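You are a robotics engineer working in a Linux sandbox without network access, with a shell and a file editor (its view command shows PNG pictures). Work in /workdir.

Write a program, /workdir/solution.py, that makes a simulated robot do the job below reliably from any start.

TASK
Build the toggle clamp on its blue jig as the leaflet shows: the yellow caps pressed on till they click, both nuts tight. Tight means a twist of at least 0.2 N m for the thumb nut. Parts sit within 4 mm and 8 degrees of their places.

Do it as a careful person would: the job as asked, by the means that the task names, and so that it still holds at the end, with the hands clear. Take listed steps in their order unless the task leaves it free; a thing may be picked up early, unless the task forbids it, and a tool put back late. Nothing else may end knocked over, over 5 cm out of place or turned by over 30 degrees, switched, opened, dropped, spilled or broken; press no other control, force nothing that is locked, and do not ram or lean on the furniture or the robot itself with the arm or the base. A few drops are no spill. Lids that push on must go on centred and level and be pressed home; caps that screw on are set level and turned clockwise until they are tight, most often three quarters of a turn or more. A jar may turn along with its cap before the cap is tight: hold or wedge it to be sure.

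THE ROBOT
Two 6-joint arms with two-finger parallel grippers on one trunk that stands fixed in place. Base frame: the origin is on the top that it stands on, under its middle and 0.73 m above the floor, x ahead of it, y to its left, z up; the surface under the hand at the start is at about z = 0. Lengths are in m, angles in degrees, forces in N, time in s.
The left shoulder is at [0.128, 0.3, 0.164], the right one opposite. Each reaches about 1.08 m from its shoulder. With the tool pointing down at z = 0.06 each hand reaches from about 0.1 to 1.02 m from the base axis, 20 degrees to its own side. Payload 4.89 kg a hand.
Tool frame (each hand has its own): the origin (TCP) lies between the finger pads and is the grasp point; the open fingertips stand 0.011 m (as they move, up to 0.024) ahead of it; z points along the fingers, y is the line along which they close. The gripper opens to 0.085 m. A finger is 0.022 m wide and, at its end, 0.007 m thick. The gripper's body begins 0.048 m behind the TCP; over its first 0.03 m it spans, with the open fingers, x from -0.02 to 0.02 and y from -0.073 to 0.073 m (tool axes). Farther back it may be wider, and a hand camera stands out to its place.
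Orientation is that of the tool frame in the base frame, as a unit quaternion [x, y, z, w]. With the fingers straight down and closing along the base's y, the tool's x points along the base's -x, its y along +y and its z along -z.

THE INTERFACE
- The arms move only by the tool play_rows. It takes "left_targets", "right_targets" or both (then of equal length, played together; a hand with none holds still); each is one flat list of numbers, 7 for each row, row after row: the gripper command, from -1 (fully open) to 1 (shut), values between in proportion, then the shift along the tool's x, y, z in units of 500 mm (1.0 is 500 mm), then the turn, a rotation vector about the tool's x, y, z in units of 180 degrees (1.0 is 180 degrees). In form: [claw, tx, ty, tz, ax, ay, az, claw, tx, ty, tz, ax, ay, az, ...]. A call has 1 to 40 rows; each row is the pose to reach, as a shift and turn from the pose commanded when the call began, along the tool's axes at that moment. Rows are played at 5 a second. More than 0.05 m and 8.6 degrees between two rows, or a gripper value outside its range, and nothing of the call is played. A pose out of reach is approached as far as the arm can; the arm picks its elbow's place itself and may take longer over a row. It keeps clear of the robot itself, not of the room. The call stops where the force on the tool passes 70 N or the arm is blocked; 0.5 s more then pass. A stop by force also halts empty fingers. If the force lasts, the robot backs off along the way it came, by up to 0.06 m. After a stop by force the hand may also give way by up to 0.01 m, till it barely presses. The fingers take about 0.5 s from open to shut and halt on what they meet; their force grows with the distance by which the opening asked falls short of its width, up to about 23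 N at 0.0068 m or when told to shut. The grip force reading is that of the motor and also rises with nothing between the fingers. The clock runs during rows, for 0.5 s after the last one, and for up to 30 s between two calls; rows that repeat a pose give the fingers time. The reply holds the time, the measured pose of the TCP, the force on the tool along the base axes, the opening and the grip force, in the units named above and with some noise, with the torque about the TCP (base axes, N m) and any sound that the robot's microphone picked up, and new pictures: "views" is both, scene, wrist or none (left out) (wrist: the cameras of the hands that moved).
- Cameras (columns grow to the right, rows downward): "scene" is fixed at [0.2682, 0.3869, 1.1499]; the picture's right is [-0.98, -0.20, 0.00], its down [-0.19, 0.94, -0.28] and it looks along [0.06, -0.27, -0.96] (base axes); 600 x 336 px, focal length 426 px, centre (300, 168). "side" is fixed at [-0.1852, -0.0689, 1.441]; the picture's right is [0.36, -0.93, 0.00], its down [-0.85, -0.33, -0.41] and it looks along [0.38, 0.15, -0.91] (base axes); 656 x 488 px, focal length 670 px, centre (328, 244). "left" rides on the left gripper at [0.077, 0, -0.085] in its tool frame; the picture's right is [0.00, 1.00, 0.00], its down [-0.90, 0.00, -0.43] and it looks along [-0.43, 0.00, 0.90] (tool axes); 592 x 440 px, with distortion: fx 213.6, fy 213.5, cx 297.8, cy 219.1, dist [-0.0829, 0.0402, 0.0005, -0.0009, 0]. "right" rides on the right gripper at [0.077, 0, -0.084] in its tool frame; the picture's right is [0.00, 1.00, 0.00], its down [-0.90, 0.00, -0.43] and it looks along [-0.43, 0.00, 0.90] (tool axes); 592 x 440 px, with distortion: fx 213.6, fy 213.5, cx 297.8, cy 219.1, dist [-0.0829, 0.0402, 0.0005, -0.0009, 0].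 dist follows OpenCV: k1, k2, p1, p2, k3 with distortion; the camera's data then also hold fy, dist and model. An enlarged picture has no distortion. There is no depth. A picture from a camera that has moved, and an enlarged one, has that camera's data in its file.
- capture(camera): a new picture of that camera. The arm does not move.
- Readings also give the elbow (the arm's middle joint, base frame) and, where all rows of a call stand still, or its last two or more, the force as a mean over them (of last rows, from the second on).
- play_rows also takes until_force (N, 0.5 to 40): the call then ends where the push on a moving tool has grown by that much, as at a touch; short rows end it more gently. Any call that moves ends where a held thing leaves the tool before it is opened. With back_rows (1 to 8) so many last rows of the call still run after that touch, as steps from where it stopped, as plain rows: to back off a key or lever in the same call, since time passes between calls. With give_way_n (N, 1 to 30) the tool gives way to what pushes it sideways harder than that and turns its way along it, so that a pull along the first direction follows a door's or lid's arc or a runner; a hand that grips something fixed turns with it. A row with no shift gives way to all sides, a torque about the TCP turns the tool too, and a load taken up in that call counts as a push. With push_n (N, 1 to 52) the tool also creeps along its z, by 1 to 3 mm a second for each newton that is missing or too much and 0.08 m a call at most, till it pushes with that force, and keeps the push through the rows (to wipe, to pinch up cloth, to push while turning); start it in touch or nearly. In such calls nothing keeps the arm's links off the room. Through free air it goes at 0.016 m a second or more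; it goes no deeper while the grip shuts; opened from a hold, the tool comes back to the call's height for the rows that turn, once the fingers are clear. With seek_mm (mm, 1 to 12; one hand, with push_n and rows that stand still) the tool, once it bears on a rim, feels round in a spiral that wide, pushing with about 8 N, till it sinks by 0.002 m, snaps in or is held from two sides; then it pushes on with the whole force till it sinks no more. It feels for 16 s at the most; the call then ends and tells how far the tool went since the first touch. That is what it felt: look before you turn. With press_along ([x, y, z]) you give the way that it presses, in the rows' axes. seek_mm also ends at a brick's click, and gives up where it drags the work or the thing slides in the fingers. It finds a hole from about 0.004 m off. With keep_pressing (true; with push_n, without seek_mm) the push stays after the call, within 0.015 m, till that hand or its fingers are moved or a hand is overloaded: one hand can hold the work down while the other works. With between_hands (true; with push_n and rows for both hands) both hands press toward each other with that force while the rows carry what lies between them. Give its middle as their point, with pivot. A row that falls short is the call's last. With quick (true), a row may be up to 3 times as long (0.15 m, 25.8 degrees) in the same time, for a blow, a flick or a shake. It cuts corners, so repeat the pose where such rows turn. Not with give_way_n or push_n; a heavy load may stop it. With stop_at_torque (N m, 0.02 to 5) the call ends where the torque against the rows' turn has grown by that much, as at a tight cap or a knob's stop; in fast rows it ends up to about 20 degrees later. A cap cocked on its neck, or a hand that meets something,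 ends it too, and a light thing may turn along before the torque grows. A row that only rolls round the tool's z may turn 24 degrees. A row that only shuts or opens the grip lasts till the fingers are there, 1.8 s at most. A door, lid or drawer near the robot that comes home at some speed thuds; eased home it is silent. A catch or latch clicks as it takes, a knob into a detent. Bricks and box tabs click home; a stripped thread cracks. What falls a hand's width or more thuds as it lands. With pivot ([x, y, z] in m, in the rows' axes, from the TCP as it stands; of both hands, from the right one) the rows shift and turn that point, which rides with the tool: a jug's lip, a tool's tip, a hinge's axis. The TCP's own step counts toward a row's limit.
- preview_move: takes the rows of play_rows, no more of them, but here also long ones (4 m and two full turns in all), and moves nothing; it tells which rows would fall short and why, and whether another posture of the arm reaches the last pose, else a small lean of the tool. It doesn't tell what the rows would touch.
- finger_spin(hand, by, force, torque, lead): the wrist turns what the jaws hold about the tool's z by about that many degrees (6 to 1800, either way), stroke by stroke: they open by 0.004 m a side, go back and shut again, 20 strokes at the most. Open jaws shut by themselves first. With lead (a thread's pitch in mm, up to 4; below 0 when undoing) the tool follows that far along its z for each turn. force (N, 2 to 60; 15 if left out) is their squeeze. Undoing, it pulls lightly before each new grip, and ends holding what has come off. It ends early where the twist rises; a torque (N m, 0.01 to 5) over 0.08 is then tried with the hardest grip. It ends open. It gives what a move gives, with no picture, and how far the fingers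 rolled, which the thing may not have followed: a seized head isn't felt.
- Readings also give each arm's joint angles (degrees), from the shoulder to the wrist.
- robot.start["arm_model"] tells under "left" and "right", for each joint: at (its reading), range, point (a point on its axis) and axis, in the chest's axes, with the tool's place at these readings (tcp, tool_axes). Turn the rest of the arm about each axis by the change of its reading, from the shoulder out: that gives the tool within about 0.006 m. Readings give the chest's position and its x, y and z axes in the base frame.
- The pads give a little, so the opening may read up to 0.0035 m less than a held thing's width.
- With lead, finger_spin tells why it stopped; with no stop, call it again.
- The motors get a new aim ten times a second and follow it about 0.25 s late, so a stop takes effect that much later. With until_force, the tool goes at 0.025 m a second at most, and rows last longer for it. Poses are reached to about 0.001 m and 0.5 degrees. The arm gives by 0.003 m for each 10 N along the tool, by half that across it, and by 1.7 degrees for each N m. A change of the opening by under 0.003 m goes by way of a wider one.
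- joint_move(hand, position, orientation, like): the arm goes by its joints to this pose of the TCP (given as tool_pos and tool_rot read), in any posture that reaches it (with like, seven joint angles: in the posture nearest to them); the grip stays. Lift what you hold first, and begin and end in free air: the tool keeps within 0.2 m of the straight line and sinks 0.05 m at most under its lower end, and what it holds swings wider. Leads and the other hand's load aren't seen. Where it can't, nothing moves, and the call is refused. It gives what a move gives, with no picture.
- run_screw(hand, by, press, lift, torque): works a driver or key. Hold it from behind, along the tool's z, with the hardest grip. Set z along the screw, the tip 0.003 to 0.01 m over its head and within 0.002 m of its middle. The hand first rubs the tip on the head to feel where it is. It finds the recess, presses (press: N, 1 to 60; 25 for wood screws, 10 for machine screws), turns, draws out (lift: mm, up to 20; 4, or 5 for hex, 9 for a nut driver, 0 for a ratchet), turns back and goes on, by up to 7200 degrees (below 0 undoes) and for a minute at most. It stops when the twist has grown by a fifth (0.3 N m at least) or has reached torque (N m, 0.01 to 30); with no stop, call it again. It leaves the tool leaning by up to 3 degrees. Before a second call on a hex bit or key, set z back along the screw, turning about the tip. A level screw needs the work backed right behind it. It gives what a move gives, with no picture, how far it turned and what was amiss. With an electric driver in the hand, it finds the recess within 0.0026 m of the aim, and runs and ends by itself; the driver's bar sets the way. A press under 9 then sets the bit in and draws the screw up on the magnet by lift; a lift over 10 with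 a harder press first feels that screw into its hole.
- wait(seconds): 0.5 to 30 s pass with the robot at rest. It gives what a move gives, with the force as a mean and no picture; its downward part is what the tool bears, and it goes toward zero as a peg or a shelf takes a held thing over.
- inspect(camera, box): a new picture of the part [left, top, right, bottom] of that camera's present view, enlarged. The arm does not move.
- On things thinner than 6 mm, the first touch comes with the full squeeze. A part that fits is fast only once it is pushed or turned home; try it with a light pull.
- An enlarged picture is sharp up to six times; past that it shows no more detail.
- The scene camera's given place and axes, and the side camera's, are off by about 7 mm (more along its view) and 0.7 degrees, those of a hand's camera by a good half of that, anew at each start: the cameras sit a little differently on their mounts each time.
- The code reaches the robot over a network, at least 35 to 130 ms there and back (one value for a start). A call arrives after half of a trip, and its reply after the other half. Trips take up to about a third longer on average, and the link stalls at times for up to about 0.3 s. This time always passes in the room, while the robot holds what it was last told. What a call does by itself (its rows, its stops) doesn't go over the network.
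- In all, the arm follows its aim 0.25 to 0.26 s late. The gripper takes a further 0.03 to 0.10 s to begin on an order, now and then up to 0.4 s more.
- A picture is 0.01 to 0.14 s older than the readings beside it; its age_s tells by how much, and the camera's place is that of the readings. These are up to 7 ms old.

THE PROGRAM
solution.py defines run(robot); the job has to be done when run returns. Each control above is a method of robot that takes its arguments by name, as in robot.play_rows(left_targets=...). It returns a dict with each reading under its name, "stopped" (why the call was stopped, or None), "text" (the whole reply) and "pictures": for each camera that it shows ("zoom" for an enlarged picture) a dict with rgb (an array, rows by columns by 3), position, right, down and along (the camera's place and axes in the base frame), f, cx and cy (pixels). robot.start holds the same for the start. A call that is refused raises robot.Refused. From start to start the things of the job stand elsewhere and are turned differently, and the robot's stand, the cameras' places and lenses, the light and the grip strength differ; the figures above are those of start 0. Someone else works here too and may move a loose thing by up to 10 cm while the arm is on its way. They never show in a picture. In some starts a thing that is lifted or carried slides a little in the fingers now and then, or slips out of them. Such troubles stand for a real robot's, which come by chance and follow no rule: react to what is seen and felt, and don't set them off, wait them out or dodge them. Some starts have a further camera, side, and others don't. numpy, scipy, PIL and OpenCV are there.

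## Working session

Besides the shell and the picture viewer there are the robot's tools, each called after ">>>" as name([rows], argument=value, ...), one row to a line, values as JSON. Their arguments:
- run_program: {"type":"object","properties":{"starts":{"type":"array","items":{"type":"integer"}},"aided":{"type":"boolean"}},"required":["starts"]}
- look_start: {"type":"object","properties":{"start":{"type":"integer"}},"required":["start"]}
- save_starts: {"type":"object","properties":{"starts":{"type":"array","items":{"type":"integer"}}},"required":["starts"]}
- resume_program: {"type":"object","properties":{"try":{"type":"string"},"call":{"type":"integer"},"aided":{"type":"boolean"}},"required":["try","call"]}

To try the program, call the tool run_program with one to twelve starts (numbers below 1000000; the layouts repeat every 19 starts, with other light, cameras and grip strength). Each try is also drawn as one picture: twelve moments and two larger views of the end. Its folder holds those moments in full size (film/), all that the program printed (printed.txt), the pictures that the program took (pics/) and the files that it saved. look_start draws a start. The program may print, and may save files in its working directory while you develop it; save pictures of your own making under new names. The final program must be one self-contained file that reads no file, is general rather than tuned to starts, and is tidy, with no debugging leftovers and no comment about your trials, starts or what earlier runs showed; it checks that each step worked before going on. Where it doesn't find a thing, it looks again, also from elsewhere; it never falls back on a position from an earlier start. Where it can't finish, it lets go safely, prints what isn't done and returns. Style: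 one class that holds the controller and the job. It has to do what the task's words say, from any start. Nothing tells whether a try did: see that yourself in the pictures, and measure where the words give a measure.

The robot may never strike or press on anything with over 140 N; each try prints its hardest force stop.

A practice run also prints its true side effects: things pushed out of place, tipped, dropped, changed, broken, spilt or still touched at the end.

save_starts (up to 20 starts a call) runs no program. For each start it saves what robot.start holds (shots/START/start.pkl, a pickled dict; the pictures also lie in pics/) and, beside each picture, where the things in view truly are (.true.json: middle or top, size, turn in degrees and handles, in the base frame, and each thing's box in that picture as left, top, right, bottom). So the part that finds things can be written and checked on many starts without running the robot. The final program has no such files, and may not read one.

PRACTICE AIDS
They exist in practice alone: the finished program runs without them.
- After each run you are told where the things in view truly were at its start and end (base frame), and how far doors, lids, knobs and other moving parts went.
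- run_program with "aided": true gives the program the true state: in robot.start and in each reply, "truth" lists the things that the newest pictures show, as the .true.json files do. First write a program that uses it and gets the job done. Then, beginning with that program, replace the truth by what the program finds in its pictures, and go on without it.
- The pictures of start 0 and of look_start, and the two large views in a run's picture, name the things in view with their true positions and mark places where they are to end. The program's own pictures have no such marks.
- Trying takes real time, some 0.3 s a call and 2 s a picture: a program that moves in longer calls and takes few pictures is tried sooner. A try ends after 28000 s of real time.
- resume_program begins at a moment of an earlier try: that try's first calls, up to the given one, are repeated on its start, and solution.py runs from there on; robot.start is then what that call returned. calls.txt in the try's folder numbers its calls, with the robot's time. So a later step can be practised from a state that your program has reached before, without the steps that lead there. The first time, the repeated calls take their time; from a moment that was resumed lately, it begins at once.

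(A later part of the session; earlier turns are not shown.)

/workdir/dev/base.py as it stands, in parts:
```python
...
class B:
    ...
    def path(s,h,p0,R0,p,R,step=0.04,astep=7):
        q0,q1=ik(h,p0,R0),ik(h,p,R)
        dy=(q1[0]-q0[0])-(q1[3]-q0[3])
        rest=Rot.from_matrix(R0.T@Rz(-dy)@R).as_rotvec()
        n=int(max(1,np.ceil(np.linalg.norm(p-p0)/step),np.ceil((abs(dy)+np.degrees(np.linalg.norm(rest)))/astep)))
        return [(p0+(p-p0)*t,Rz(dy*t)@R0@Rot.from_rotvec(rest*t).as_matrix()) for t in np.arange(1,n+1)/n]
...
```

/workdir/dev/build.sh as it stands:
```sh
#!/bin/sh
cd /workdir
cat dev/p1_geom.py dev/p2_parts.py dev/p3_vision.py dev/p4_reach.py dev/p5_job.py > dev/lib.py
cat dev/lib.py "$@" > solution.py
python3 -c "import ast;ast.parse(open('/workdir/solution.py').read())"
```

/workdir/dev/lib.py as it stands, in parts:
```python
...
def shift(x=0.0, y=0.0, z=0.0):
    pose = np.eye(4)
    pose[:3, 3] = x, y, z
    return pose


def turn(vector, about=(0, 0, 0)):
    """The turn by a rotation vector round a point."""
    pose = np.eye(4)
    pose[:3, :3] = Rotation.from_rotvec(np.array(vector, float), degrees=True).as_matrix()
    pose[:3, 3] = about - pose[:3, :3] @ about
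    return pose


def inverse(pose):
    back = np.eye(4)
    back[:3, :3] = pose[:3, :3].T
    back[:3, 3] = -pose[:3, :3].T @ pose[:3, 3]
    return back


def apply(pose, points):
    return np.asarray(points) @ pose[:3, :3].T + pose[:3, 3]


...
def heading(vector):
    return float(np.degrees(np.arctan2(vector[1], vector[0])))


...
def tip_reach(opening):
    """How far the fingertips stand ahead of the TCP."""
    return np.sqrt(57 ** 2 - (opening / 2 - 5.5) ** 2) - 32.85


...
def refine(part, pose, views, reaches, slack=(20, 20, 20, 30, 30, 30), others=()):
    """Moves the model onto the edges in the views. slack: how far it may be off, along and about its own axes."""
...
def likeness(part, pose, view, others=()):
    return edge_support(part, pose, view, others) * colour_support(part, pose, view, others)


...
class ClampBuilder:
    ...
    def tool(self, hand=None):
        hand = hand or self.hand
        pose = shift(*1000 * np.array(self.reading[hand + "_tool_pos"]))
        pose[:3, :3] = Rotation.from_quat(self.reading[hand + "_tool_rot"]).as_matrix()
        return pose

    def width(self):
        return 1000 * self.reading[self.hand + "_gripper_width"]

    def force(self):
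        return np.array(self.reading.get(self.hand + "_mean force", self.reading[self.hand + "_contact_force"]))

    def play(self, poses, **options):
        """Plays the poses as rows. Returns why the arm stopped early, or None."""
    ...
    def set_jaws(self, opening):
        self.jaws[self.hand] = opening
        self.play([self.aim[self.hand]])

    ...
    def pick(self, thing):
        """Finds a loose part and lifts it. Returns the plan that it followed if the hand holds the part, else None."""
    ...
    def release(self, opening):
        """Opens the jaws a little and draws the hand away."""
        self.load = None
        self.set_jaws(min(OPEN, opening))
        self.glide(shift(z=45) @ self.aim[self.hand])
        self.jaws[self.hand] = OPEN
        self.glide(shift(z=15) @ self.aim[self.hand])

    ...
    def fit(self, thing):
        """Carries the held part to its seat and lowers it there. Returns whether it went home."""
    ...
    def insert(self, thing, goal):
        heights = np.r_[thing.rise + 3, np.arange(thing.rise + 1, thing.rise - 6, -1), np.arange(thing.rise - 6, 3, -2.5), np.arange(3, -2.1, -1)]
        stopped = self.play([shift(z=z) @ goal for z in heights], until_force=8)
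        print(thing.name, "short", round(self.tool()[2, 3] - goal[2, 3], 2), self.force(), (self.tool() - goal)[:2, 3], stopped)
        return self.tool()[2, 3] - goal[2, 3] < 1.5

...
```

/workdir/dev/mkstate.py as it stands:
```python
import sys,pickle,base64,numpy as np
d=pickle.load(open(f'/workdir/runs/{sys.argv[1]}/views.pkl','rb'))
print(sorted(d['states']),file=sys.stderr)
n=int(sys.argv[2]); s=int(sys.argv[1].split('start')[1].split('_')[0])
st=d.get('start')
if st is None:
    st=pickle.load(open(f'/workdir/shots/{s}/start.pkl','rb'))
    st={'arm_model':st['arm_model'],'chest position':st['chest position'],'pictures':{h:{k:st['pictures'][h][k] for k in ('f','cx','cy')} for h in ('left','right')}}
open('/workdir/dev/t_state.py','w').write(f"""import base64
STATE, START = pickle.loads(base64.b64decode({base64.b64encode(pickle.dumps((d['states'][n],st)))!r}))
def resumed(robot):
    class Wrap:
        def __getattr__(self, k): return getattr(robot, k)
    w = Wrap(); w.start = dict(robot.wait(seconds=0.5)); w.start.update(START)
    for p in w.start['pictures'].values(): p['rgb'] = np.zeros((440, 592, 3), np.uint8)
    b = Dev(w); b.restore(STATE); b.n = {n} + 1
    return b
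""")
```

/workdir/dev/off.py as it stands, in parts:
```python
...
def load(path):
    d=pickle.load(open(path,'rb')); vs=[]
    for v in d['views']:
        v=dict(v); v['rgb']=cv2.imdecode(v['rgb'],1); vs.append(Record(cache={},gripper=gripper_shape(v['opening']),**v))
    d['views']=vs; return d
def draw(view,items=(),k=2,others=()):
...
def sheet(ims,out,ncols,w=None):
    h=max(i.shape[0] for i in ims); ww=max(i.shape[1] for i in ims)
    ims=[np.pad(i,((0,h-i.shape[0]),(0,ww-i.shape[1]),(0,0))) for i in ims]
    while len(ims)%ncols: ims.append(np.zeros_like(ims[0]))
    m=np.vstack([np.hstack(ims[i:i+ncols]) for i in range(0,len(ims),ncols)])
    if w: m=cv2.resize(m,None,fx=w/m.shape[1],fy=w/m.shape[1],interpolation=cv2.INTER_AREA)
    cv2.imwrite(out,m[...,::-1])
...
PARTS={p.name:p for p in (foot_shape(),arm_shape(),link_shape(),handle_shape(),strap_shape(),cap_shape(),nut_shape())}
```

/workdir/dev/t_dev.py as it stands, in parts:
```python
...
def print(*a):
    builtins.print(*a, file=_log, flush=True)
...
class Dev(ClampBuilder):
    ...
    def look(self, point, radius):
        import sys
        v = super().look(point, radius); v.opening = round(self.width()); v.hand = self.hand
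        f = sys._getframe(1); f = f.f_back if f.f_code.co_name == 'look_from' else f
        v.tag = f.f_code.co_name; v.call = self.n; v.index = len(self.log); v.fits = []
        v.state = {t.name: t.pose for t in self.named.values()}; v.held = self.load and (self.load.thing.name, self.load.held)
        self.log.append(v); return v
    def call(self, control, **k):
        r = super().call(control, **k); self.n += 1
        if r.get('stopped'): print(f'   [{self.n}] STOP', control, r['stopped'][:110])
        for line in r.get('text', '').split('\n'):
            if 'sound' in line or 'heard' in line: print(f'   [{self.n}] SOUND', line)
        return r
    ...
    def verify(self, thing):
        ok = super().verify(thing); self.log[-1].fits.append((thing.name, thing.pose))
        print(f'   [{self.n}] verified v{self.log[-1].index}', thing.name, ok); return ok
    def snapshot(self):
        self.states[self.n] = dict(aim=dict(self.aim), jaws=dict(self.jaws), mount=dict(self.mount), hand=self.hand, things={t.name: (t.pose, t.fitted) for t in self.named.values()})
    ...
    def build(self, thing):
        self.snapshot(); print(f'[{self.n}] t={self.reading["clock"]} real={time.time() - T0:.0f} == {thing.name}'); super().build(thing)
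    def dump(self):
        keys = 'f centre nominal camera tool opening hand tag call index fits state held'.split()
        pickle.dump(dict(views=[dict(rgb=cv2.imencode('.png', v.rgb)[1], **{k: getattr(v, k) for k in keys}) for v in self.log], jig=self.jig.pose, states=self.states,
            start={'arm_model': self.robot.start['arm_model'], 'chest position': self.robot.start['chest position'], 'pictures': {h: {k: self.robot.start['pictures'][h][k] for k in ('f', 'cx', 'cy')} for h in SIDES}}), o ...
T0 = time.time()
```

View /workdir/runs/011_start1/film.png

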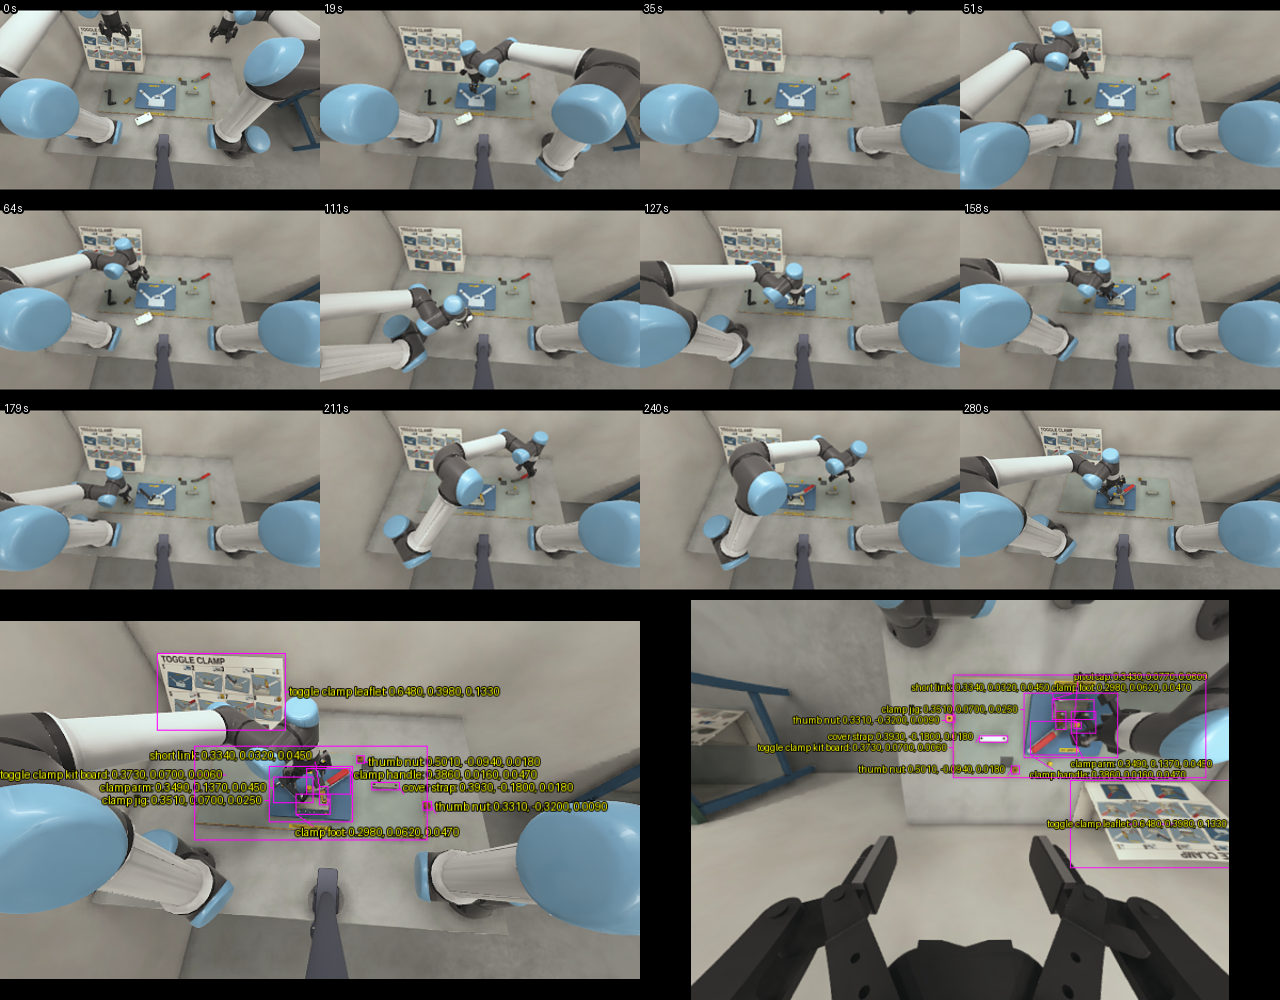

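```bash
cd /workdir; cat > dev/v.py <<'E'
# usage: v.py run idx,idx,... [ncols] [overlay 0/1]
from off import *
d=load(f'/workdir/runs/{sys.argv[1]}/views.pkl'); idx=[int(i) for i in sys.argv[2].split(',')]
nc=int(sys.argv[3]) if len(sys.argv)>3 else 3; ov=int(sys.argv[4]) if len(sys.argv)>4 else 1
ims=[]
for i in idx:
    v=d['views'][i]; im=draw(v,[(PARTS[n.split()[-1]],p) for n,p in v.fits[-1:] if p is not None and ov],k=1)
    cv2.putText(im,f'{i} {v.tag}',(5,18),0,0.6,(255,0,0),2); ims.append(im)
sheet(ims,'/workdir/tmp/v.png',nc,w=min(1500,592*nc))
E
cd dev; python3 v.py 011_start1 2,3,4,5,6,7 3 0
```

```text
(no output)
```

View /workdir/tmp/v.png

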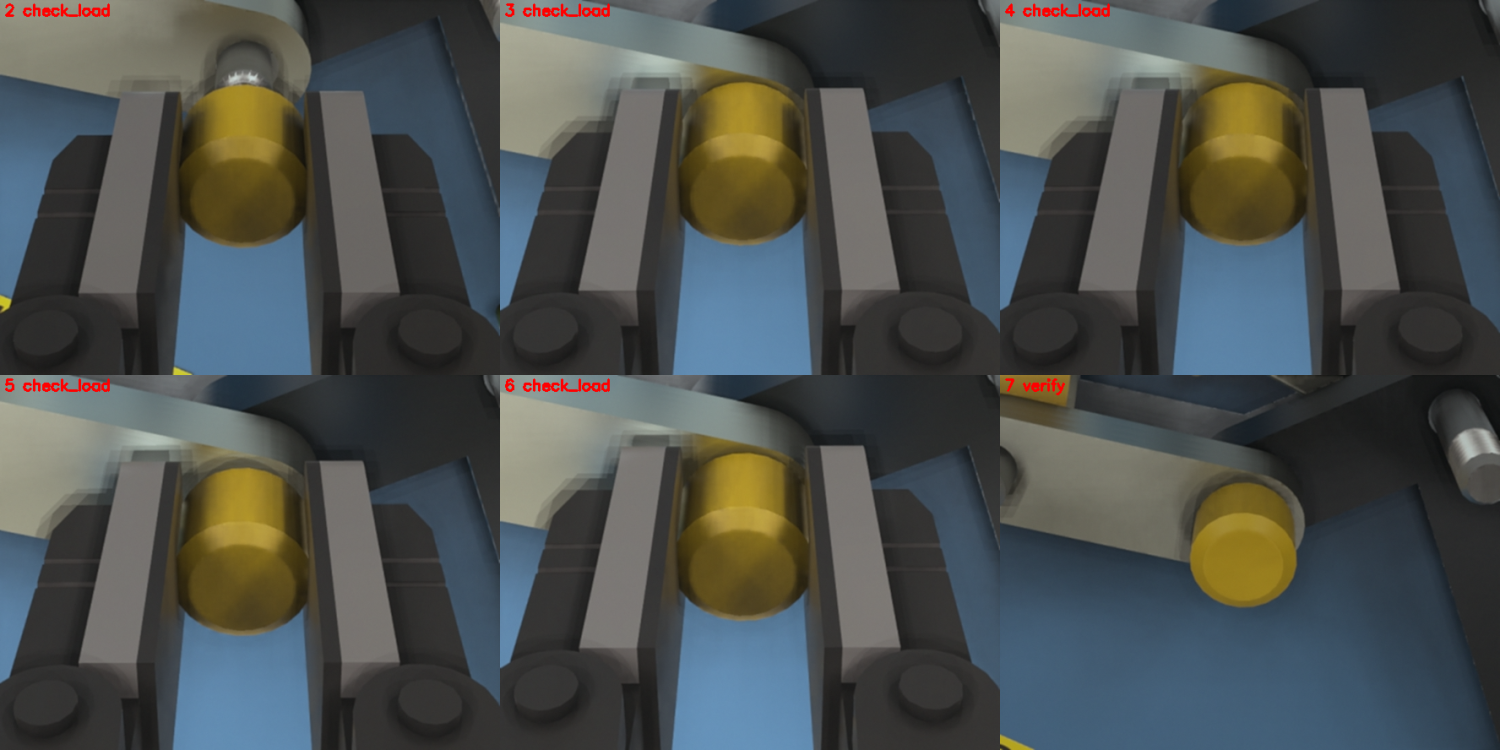

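```bash
cd /workdir
python3 dev/mkstate.py 011_start1 127
cat > dev/t_b.py <<'E'
def run(robot):
    b = resumed(robot)
    try:
        t = b.things[5]
        if b.pick(t):
            b.fit(t)
            seat = b.seat(t)
            for f in (6, 9, 12, 16, 20):
                s = b.play([shift(z=-z) @ b.aim[b.hand] for z in np.arange(1, 12, 0.7)], until_force=f)
                print('press', f, b.force(), (b.tool() @ b.load.held)[2, 3] - seat[2, 3])
                if 'snap' in b.reading['text']: print({k: v for k, v in b.reading.items() if k not in ('text', 'pictures')}); break
            b.release(b.load.width + 8)
            b.verify(t)
        b.build(b.things[6])
        t = b.things[7]
        b.snapshot()
        if b.pick(t):
            b.fit(t); b.snapshot()
            seat = b.seat(t)
            for i in range(5):
                r = b.call('finger_spin', hand=b.hand, by=720, lead=1.25, torque=0.3)
                print(r['text'])
                b.aim[b.hand] = b.tool(); b.load.held = b.load.held
                print('z', (b.tool() @ b.load.held)[2, 3] - seat[2, 3]); b.look(apply(seat, t.part.centre), 30)
                if r['stopped'] or 'twist' in r['text']: break
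            b.release(b.load.width + 8)
            b.verify(t)
    except RuntimeError as e: print('FAILED', e)
    finally: b.snapshot(); print('end', b.n); b.dump()
E
dev/build.sh dev/t_dev.py dev/t_state.py dev/t_b.py
```

```text
[127]
```

>>> resume_program(try="011_start1", call=127)

```text
start 1: the program ran to its end; ended at 543 s after 61 calls; force stops 0; side effects: none; picture: runs/012_start1/film.png
truly, at the start (base frame, m): clamp foot middle [0.179, 0.134, 0.028], turned -60.0 degrees; clamp arm middle [0.321, 0.387, 0.025], turned -128.0 degrees; short link middle [0.303, 0.26, 0.025], turned -148.0 degrees; clamp handle middle [0.533, -0.25, 0.017], turned -95.0 degrees; cover strap middle [0.393, -0.18, 0.018], turned -90.0 degrees; pivot cap middle [0.437, -0.203, 0.016], turned -7.0 degrees; pivot cap middle [0.48, 0.035, 0.016], turned -38.0 degrees; thumb nut middle [0.501, -0.094, 0.018], turned -91.0 degrees; thumb nut middle [0.331, -0.32, 0.009], turned -109.0 degrees; toggle clamp leaflet middle [0.648, 0.398, 0.133], turned -90.0 degrees; clamp jig middle [0.35, 0.07, 0.025], turned -90.0 degrees; toggle clamp kit board middle [0.373, 0.07, 0.006], turned -90.0 degrees
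truly, at the end (base frame, m): clamp foot middle [0.299, 0.062, 0.047], turned -90.0 degrees; clamp arm middle [0.349, 0.137, 0.045], turned -90.0 degrees; short link middle [0.334, 0.032, 0.045], turned -90.0 degrees; clamp handle middle [0.387, 0.015, 0.047], turned -91.0 degrees; cover strap middle [0.313, 0.062, 0.05], turned 90.0 degrees; pivot cap middle [0.343, 0.078, 0.058], turned -4.0 degrees; pivot cap middle [0.355, 0.038, 0.059], turned -31.0 degrees; thumb nut middle [0.313, 0.1, 0.066], turned -108.0 degrees; thumb nut middle [0.331, -0.32, 0.009], turned -109.0 degrees; clamp jig middle [0.351, 0.07, 0.025], turned -90.0 degrees; toggle clamp kit board middle [0.373, 0.07, 0.006], turned -90.0 degrees; toggle clamp leaflet middle [0.648, 0.398, 0.133], turned -90.0 degrees
```

```bash
cd /workdir; cat runs/012_start1/log.txt | cut -c1-700 | grep -v "joint angles: \|elbow: \|^chest\|^head"
```

```text
   [130] fit v0 examine right cap 1 [479.9  35.2  15.6] y-5.1 t0.3 0.88 [0.89]
   [132] fit v1 pick right cap 1 [480.   35.   16.4] y-6.9 t0.2 0.86 [0.86 0.86]
   [135] grasp right cap left cost 3.4 yaw 113 lean 0 w 15.8 True
   [137] load v2 True 0.80 [-0.73 -0.15  0.8 ] [-0.62  0.24 -0.14] w 15.8
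   [139] STOP play_rows stopped in row 14 (left hand): the force on the tool changed by as much as was asked; the commanded pose now l
right cap short 0.73 [-0.4  0.1  1.5] [0.12 0.35] stopped in row 14 (left hand): the force on the tool changed by as much as was asked; the commanded pose now lies on the row's line, as far along as the tool got
   [140] STOP play_rows stopped in row 4 (left hand): the force on the tool changed by as much as was asked; the commanded pose now li
press 6 [0.2 0.2 0.7] 0.6315598954991088
   [141] STOP play_rows stopped in row 7 (left hand): the force on the tool changed by as much as was asked; the commanded pose now li
   [141] SOUND heard: snap
press 9 [ 0.2 -0.1 -1.6] -0.26844010450089684
{'stopped': "stopped in row 7 (left hand): the force on the tool changed by as much as was asked; the commanded pose now lies on the row's line, as far along as the tool got", 'clock': 309.0, 'left_tool_pos': [0.3539, 0.0379, 0.0777], 'left_tool_rot': [0.866, -0.499, 0.003, -0.007], 'left_contact_force': [0.2, -0.1, -1.6], 'left_ft_torque': [0.0, 0.06, 0.02], 'left_gripper_width': 0.0158, 'left_finger_force': 35.9, 'left_joint angles': [36.7, 9.9, 0.0, 122.3, 132.4, 90.7, 156.8], 'left_elbow': [0.1103, 0.3679, 0.5843], 'right_tool_pos': [0.3785, -0.2842, 0.6035], 'right_tool_rot': [-0.001, 1.0, 0.002, 0.0], 'right_contact_force': [1.1, -0.7, 0.9], 'right_ft_torque': [0.01, -0.03, 0.02], 'rig
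  verify 0.92 0.41 [ 0.35 -0.07 -0.18] [ 0.06  0.05 -0.02]
   [145] verified v3 right cap True
[145] t=313.2 real=159 == strap
   [148] fit v4 examine strap 1 [ 393.2 -179.9   18.1] y89.9 t0.6 0.81 [0.81]
   [150] fit v5 pick strap 1 [ 392.8 -180.1   17.5] y90.1 t1.0 0.74 [0.72 0.83]
   [153] grasp strap left cost 3.4 yaw -90 lean 1 w 18.8 True
   [156] load v6 True 0.72 [-0.06  0.   -0.42] [-0.94  0.2   0.04] w 18.8
strap short -0.22 [-0.5 -0.4  2.5] [-0.12  0.  ] None
  verify 0.75 1.34 [ 0.32 -0.15  0.79] [-1.81 -0.17 -0.15]
   [163] verified v7 strap True
   [166] fit v8 examine left nut 1 [501.6 -93.6  17.9] y-4.6 t8.4 0.79 [0.79]
   [168] fit v9 pick left nut 1 [501.5 -93.7  17.8] y173.9 t8.6 0.76 [0.77 0.76]
   [172] grasp left nut left cost 2.7 yaw -126 lean 9 w 24.2 True
   [174] load v10 True 0.92 [-0.54 -0.23  0.24] [ 0.97 -0.37  0.02] w 24.2
   [176] STOP play_rows stopped in row 11 (left hand): the force on the tool changed by as much as was asked; the commanded pose now l
left nut short 6.77 [0.3 0.3 0.1] [-0.15 -0.23] stopped in row 11 (left hand): the force on the tool changed by as much as was asked; the commanded pose now lies on the row's line, as far along as the tool got
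clock: 431.5
left_tool_pos: [0.3135, 0.1, 0.0909]
left_tool_rot: [0.867, 0.499, 0.004, 0.01]
left_contact_force: [-0.6, 0.2, 0.9]
left_mean force: [0.14, 0.05, -0.14]
left_ft_torque: [-0.02, 0.01, -0.01]
left_gripper_width: 0.0373
left_finger_force: 0.0
right_tool_pos: [0.3785, -0.2844, 0.6035]
right_tool_rot: [-0.001, 1.0, 0.002, 0.0]
right_contact_force: [0.0, -0.5, -0.5]
right_mean force: [0.08, 0.0, -0.03]
right_ft_torque: [0.02, -0.02, 0.0]
right_gripper_width: 0.0853
right_finger_force: 0.1
fingers rolled: 720.0
strokes: 5
z 3.978555070900555
clock: 479.0
left_tool_pos: [0.3132, 0.0998, 0.0884]
left_tool_rot: [0.866, 0.5, 0.008, 0.011]
left_contact_force: [0.5, -0.1, -0.2]
left_mean force: [0.21, -0.03, 0.05]
left_ft_torque: [0.0, -0.02, -0.04]
left_gripper_width: 0.0373
left_finger_force: 0.0
right_tool_pos: [0.3785, -0.2844, 0.6035]
right_tool_rot: [-0.001, 1.0, 0.002, 0.0]
right_contact_force: [-0.2, -0.3, -0.2]
right_mean force: [0.06, 0.21, 0.18]
right_ft_torque: [0.0, 0.01, 0.04]
right_gripper_width: 0.0853
right_finger_force: 0.1
fingers rolled: 720.0
strokes: 5
z 1.4766416709722705
clock: 526.8
left_tool_pos: [0.313, 0.0998, 0.0852]
left_tool_rot: [0.868, 0.495, 0.006, 0.017]
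left_contact_force: [-0.8, 0.1, 0.2]
left_mean force: [-0.2, 0.11, 0.13]
left_ft_torque: [0.01, 0.01, -0.01]
left_gripper_width: 0.0373
left_finger_force: 0.0
right_tool_pos: [0.3785, -0.2844, 0.6035]
right_tool_rot: [-0.001, 1.0, 0.002, 0.0]
right_contact_force: [0.0, -0.1, -0.3]
right_mean force: [0.07, 0.18, 0.01]
right_ft_torque: [-0.03, 0.02, -0.01]
right_gripper_width: 0.0853
right_finger_force: 0.0
fingers rolled: 720.0
strokes: 5
z -1.7118595255267834
   [183] STOP finger_spin the twist at the wrist rose to the torque asked for
clock: 538.6
left_tool_pos: [0.3128, 0.1, 0.0851]
left_tool_rot: [0.951, 0.308, 0.007, 0.01]
left_contact_force: [0.0, -1.0, -1.0]
left_mean force: [-0.07, -0.11, -0.18]
left_ft_torque: [0.0, 0.02, -0.02]
left_gripper_width: 0.0373
left_finger_force: 0.1
right_tool_pos: [0.3785, -0.2844, 0.6035]
right_tool_rot: [-0.001, 1.0, 0.002, 0.0]
right_contact_force: [0.1, 0.5, 0.0]
right_mean force: [-0.14, 0.13, 0.03]
right_ft_torque: [0.0, 0.01, -0.02]
right_gripper_width: 0.0853
right_finger_force: 0.1
fingers rolled: 11.0
strokes: 2
stopped: the twist at the wrist rose to the torque asked for
z -1.8270988633865386
  verify 0.87 1.05 [ 0.9  -0.    0.21] [ 0.03 -0.96  0.17]
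   [188] verified v15 left nut True
end 188
```

```bash
cd /workdir/dev; python3 v.py 012_start1 7,10,11,12,13,15 3 0; cat > /tmp/a.py <<'E'
import sys; sys.path.insert(0,'/workdir/dev')
from off import *
d=load('/workdir/runs/012_start1/views.pkl'); st=d['states'][188]['things']
nut=PARTS['nut']; p=st['left nut'][0]; others=[(PARTS[n.split()[-1]],st[n][0]) for n in ('foot','strap')]
for i,z in zip((11,12,13,14,15),(4,1.5,0,0,0)):
    v=d['views'][i]; q=refine(nut,shift(z=z)@p,[v],(2,1.5,1,1,0.7,0.5,0.5),(0.2,0.2,5,0.1,0.1,1))
    print(i,(q-p)[:3,3],likeness(nut,q,v))
E
python3 /tmp/a.py; tail -12 ../runs/012_start1/calls.txt
```

```text
11 [ 0.15 -0.21  4.75] 0.9351297
12 [ 0.11 -0.14  2.37] 0.92765987
13 [ 0.1  -0.13 -0.21] 0.91323614
14 [-0.08  0.1  -0.43] 0.82503706
15 [-0.02 -0.02 -0.08] 0.7920512
177 431.5 s finger_spin
178 431.6 s inspect
179 479.0 s finger_spin
180 479.1 s inspect
181 526.8 s finger_spin
182 526.9 s inspect
183 538.6 s finger_spin
184 538.7 s inspect
185 540.0 s play_rows
186 541.7 s play_rows
187 542.7 s play_rows
188 542.8 s inspect
```

View /workdir/tmp/v.png

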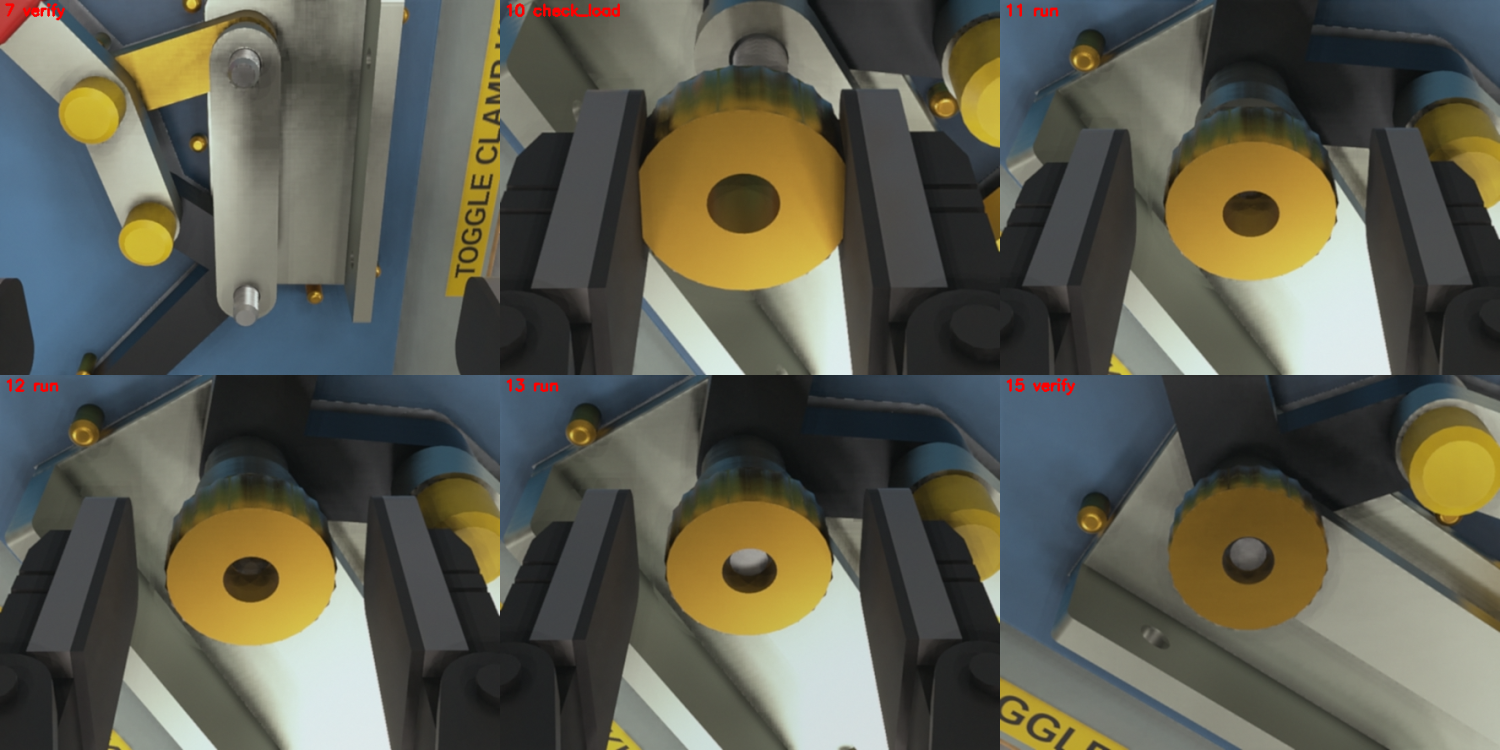

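```bash
cd /workdir; grep "^{'stopped" runs/012_start1/log.txt | cut -c680-
python3 dev/mkstate.py 012_start1 188
cat > dev/t_b.py <<'E'
def run(robot):
    b = resumed(robot)
    try:
        t = b.things[8]
        if b.pick(t):
            b.fit(t); b.snapshot()
            seat = b.seat(t)
            for i in range(3):
                r = b.call('finger_spin', hand=b.hand, by=1800, lead=1.25, torque=0.3)
                print({k: v for k, v in r.items() if k not in ('text', 'pictures') and 'joint' not in k}, time.time() - T0)
                b.aim[b.hand] = b.tool()
                if r['stopped']: break
            b.snapshot()
            b.set_jaws(0); print('w', b.width())
            def tq():
                r = b.call('wait', seconds=0.5); return r[b.hand + '_ft_torque'], r[b.hand + '_mean force'], round(heading(-b.tool()[:3, 0]), 2)
            print(tq())
            for i in range(14):
                b.play([b.aim[b.hand] @ turn(-1.0 * Z)]); print('undo', i, tq())
            for i in range(26):
                b.play([b.aim[b.hand] @ turn(1.5 * Z)]); print('tighten', i, tq())
            b.release(b.load.width + 8)
            b.verify(t)
    except RuntimeError as e: print('FAILED', e)
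    finally: b.snapshot(); print('end', b.n); b.dump()
E
dev/build.sh dev/t_dev.py dev/t_state.py dev/t_b.py
```

```text
1, -0.03, 0.02], 'right_gripper_width': 0.0853, 'right_finger_force': 0.0, 'right_joint angles': [0.2, -9.8, 0.0, 57.7, 47.9, 89.8, 0.1], 'right_elbow': [-0.0142, -0.4135, 0.585], "left joints allow a turn about the tool's z of": [330.0, -10.0], 'chest position': [-0.0001, 0.0001, 0.1639], 'chest axes': [[1.0, 0.0, 0.0], [0.0, 1.0, 0.0], [0.0, 0.0, 1.0]], 'head pan, tilt': [3.5, 63.0], 'heard': 'snap', 'stopped in row 7 (left hand)': "the force on the tool changed by as much as was asked; the commanded pose now lies on the row's line, as far along as the tool got"}[145, 163, 176, 188]
```

>>> resume_program(try="012_start1", call=188)

```text
start 1: the program ran to its end; ended at 660 s after 98 calls; force stops 0; side effects: none; picture: runs/013_start1/film.png
truly, at the start (base frame, m): clamp foot middle [0.179, 0.134, 0.028], turned -60.0 degrees; clamp arm middle [0.321, 0.387, 0.025], turned -128.0 degrees; short link middle [0.303, 0.26, 0.025], turned -148.0 degrees; clamp handle middle [0.533, -0.25, 0.017], turned -95.0 degrees; cover strap middle [0.393, -0.18, 0.018], turned -90.0 degrees; pivot cap middle [0.437, -0.203, 0.016], turned -7.0 degrees; pivot cap middle [0.48, 0.035, 0.016], turned -38.0 degrees; thumb nut middle [0.501, -0.094, 0.018], turned -91.0 degrees; thumb nut middle [0.331, -0.32, 0.009], turned -109.0 degrees; toggle clamp leaflet middle [0.648, 0.398, 0.133], turned -90.0 degrees; clamp jig middle [0.35, 0.07, 0.025], turned -90.0 degrees; toggle clamp kit board middle [0.373, 0.07, 0.006], turned -90.0 degrees
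truly, at the end (base frame, m): clamp foot middle [0.299, 0.062, 0.047], turned -90.0 degrees; clamp arm middle [0.349, 0.137, 0.045], turned -90.0 degrees; short link middle [0.334, 0.031, 0.045], turned -89.0 degrees; clamp handle middle [0.387, 0.015, 0.047], turned -91.0 degrees; cover strap middle [0.313, 0.062, 0.05], turned 90.0 degrees; pivot cap middle [0.343, 0.078, 0.058], turned -4.0 degrees; pivot cap middle [0.355, 0.038, 0.059], turned -30.0 degrees; thumb nut middle [0.313, 0.1, 0.066], turned -108.0 degrees; thumb nut middle [0.33, -0.32, 0.009], turned -107.0 degrees; clamp jig middle [0.351, 0.07, 0.025], turned -90.0 degrees; toggle clamp kit board middle [0.373, 0.07, 0.006], turned -90.0 degrees
```

```bash
cd /workdir; cat runs/013_start1/log.txt | cut -c1-900 | grep -v "joint angles: \|elbow: \|^chest\|^head"
```

```text
   [192] fit v0 examine right nut 1 [ 330.9 -320.4    9.2] y-12.7 t20.9 0.86 [0.86]
   [195] fit v1 pick right nut 1 [ 330.8 -320.4    9. ] y-13.2 t20.7 0.85 [0.8 0.9]
   [198] grasp right nut right cost 10.3 yaw 75 lean 21 w 24.7 True
   [199] STOP play_rows stopped in row 7 (right hand): the held thing left the tool; the commanded pose is now the measured one
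   travel failed right [312.67  24.52 107.75] 59.89935732399447 [ 340.  -307.7  114.9] 639]
stopped in row 7 (right hand): the held thing left the tool; the commanded pose is now the measured one
   [200] STOP finger_spin the jaws are shut, and hold nothing
{'stopped': 'the jaws are shut, and hold nothing', 'clock': 577.3, 'left_tool_pos': [0.3794, 0.284, 0.6035], 'left_tool_rot': [-0.002, 1.0, 0.001, 0.002], 'left_contact_force': [0.0, -0.7, 0.3], 'left_mean force': [0.05, -0.11, 0.02], 'left_ft_torque': [0.03, 0.02, 0.02], 'left_gripper_width': 0.0856, 'left_finger_force': 0.1, 'left_elbow': [-0.0127, 0.411, 0.5811], 'right_tool_pos': [0.3398, -0.3077, 0.1148], 'right_tool_rot': [-0.598, 0.785, 0.13, 0.099], 'right_contact_force': [-0.2, -0.2, 0.4], 'right_mean force': [-0.15, 0.11, -0.03], 'right_ft_torque': [0.01, -0.01, 0.01], 'right_gripper_width': 0.0, 'right_finger_force': 26.9, 'right_elbow': [-0.1196, -0.3393, 0.5407], 'chest position': [-0.0001, 0.0001, 0.1639], 'chest axes': [[1.0, 0.0, 0.0], [0.0, 1.0, 0.0], [0.0, 0.0, 1.0]], 'head pan, tilt': [3.5, 63.0], 'fingers rolled': 0.0, 'strokes': 0} 666.9432597160339
w 0.0
([0.02, 0.0, 0.01], [0.3, 0.02, 0.34], 73.77)
undo 0 ([-0.02, -0.01, 0.0], [-0.09, -0.05, 0.03], 75.0)
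undo 1 ([0.0, -0.02, -0.01], [-0.04, -0.25, -0.01], 75.97)
undo 2 ([0.05, 0.02, 0.03], [-0.1, -0.11, 0.13], 76.86)
undo 3 ([-0.01, -0.02, 0.04], [-0.04, 0.17, 0.13], 78.11)
undo 4 ([-0.01, -0.01, 0.0], [0.03, 0.0, -0.03], 79.32)
undo 5 ([0.02, 0.04, 0.0], [-0.27, 0.0, -0.23], 80.31)
undo 6 ([0.02, -0.01, -0.01], [-0.1, -0.13, 0.07], 81.21)
undo 7 ([-0.01, -0.03, 0.02], [0.13, 0.02, 0.18], 82.35)
undo 8 ([0.0, -0.01, -0.01], [0.06, 0.08, -0.05], 83.25)
undo 9 ([-0.01, 0.0, -0.02], [0.24, 0.14, 0.21], 84.44)
undo 10 ([-0.01, 0.0, -0.02], [0.3, 0.15, 0.1], 85.66)
undo 11 ([0.0, -0.01, -0.03], [0.24, -0.3, -0.17], 86.55)
undo 12 ([0.0, -0.02, 0.0], [0.08, -0.27, 0.06], 87.52)
undo 13 ([0.0, 0.0, -0.03], [0.01, 0.03, 0.18], 88.49)
tighten 0 ([-0.02, -0.01, -0.01], [-0.01, 0.09, -0.18], 86.99)
tighten 1 ([0.02, 0.0, 0.0], [0.17, -0.02, -0.05], 85.51)
tighten 2 ([0.0, 0.02, 0.0], [-0.06, 0.05, -0.04], 84.12)
tighten 3 ([0.0, 0.01, -0.02], [-0.16, 0.16, 0.04], 82.48)
tighten 4 ([-0.01, 0.02, -0.01], [0.13, -0.15, -0.15], 80.53)
tighten 5 ([-0.01, 0.04, 0.02], [0.12, -0.14, -0.12], 79.11)
tighten 6 ([0.0, -0.02, 0.0], [0.15, -0.06, -0.2], 77.64)
tighten 7 ([0.0, -0.01, -0.06], [0.01, 0.05, 0.07], 76.06)
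tighten 8 ([-0.02, 0.0, 0.01], [-0.31, 0.16, 0.22], 74.82)
tighten 9 ([-0.01, 0.0, -0.03], [-0.15, 0.21, 0.17], 72.71)
tighten 10 ([0.01, -0.02, 0.0], [-0.01, 0.01, 0.16], 71.22)
tighten 11 ([-0.04, 0.01, -0.03], [-0.05, -0.05, 0.28], 69.75)
tighten 12 ([-0.02, -0.04, -0.01], [-0.05, 0.02, 0.01], 68.11)
tighten 13 ([0.04, 0.02, 0.01], [0.13, -0.28, 0.07], 66.62)
tighten 14 ([0.0, 0.05, -0.01], [0.16, 0.18, 0.09], 65.05)
tighten 15 ([-0.03, -0.06, -0.01], [-0.23, -0.01, 0.29], 63.74)
tighten 16 ([0.02, 0.01, -0.03], [0.08, 0.07, 0.05], 61.78)
tighten 17 ([-0.01, 0.0, 0.01], [0.04, -0.15, -0.15], 60.63)
tighten 18 ([-0.01, -0.03, 0.03], [0.06, -0.07, -0.03], 58.73)
tighten 19 ([0.01, -0.02, 0.0], [0.38, 0.04, -0.01], 57.36)
tighten 20 ([0.03, -0.01, 0.0], [-0.26, 0.0, 0.17], 55.86)
tighten 21 ([0.0, -0.03, 0.01], [0.24, 0.09, -0.11], 54.5)
tighten 22 ([0.0, 0.02, 0.02], [-0.07, -0.02, -0.05], 52.6)
tighten 23 ([0.0, -0.01, 0.02], [-0.05, 0.05, -0.22], 51.18)
tighten 24 ([-0.02, 0.0, -0.03], [0.02, 0.28, -0.04], 49.71)
tighten 25 ([0.04, 0.02, 0.01], [0.01, 0.09, 0.12], 48.1)
  verify 0.0 0.0 [0. 0. 0.] [0. 0. 0.]
   [286] verified v2 right nut False
end 286
```

```bash
cd /workdir/dev; python3 v.py 013_start1 0,1 2 1; cat > /tmp/a.py <<'E'
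import sys; sys.path.insert(0,'/workdir/dev')
from off import *
d=load('/workdir/runs/013_start1/views.pkl'); v=d['views'][1]; p=v.fits[-1][1]
print(inverse(v.tool@shift(z=55))@p, tip_reach(26))
E
python3 /tmp/a.py; sed -n 190,201p ../runs/013_start1/calls.txt
```

```text
[[-0.   -1.   -0.    0.05]
 [-1.    0.    0.01 -0.  ]
 [-0.01  0.   -1.   30.31]
 [ 0.    0.    0.    1.  ]] 23.65442460551209
190 551.5 s play_rows
191 554.8 s play_rows
192 554.9 s inspect
193 559.8 s play_rows
194 561.6 s play_rows
195 561.7 s inspect
196 567.7 s play_rows
197 571.6 s play_rows
198 573.1 s play_rows
199 575.2 s play_rows
200 577.3 s finger_spin
201 578.1 s play_rows
```

View /workdir/tmp/v.png

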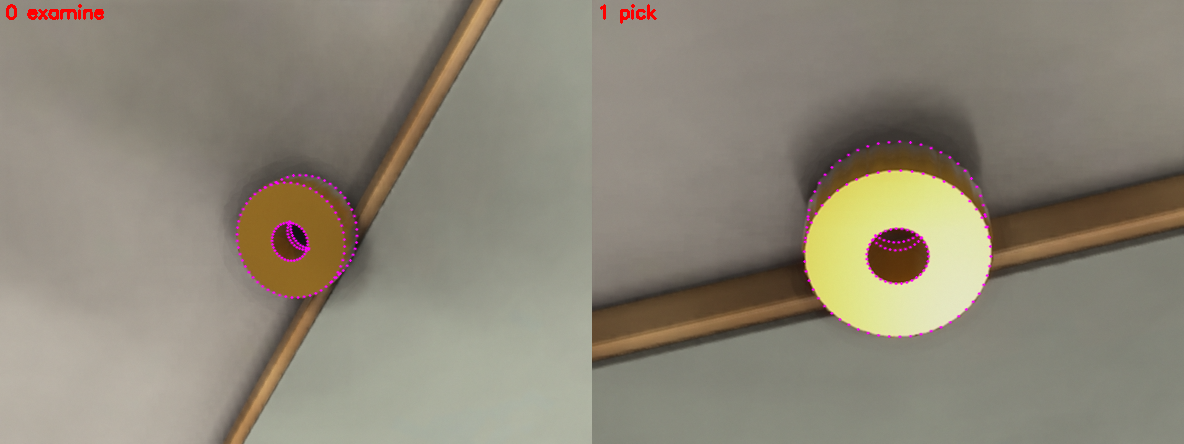

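```bash
cd /workdir; for d in runs/009_start* runs/01*; do echo $d $(stat -c '%w %y' $d/calls.txt | cut -c12-19,48-55) $(tail -1 $d/calls.txt) $(stat -c '%y' $d/solution.py | cut -c12-19) $(stat -c '%y' $d/views.pkl | cut -c12-19); done; nproc; free -g; du -sh runs; df -h /workdir | tail -1
```

```text
runs/009_start1 16:34:2600:00:00 52 95.8 s inspect 16:32:23 16:34:12
runs/009_start2 16:34:1100:00:00 51 94.5 s inspect 16:32:03 16:33:55
runs/009_start3 16:34:0600:00:00 50 92.8 s inspect 16:32:06 16:33:55
runs/009_start4 16:34:2400:00:00 51 92.7 s inspect 16:32:23 16:34:14
runs/009_start5 16:34:0900:00:00 55 96.6 s inspect 16:32:03 16:33:57
runs/009_start6 16:34:2100:00:00 52 93.7 s inspect 16:32:22 16:34:11
runs/009_start7 16:33:2400:00:00 18 32.7 s inspect 16:32:38 16:33:15
runs/009_start8 16:34:3000:00:00 52 92.3 s inspect 16:32:25 16:34:13
runs/009_start9 16:34:1500:00:00 51 97.2 s inspect 16:32:04 16:33:57
runs/010_start1 16:57:1700:00:00 103 235.3 s inspect 16:51:59 16:56:58
runs/011_start1 17:05:4100:00:00 127 280.0 s inspect 16:59:00 17:05:23
runs/012_start1 17:20:3600:00:00 188 542.8 s inspect 17:06:46 17:20:06
runs/013_start1 17:35:0600:00:00 286 660.1 s inspect 17:21:57 17:34:35
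2
               total        used        free      shared  buff/cache   available
Mem:               3           0           3           0           0           3
Swap:              0           0           0
336M	runs
/dev/vda        252G  1.9G   80G   3% /
```

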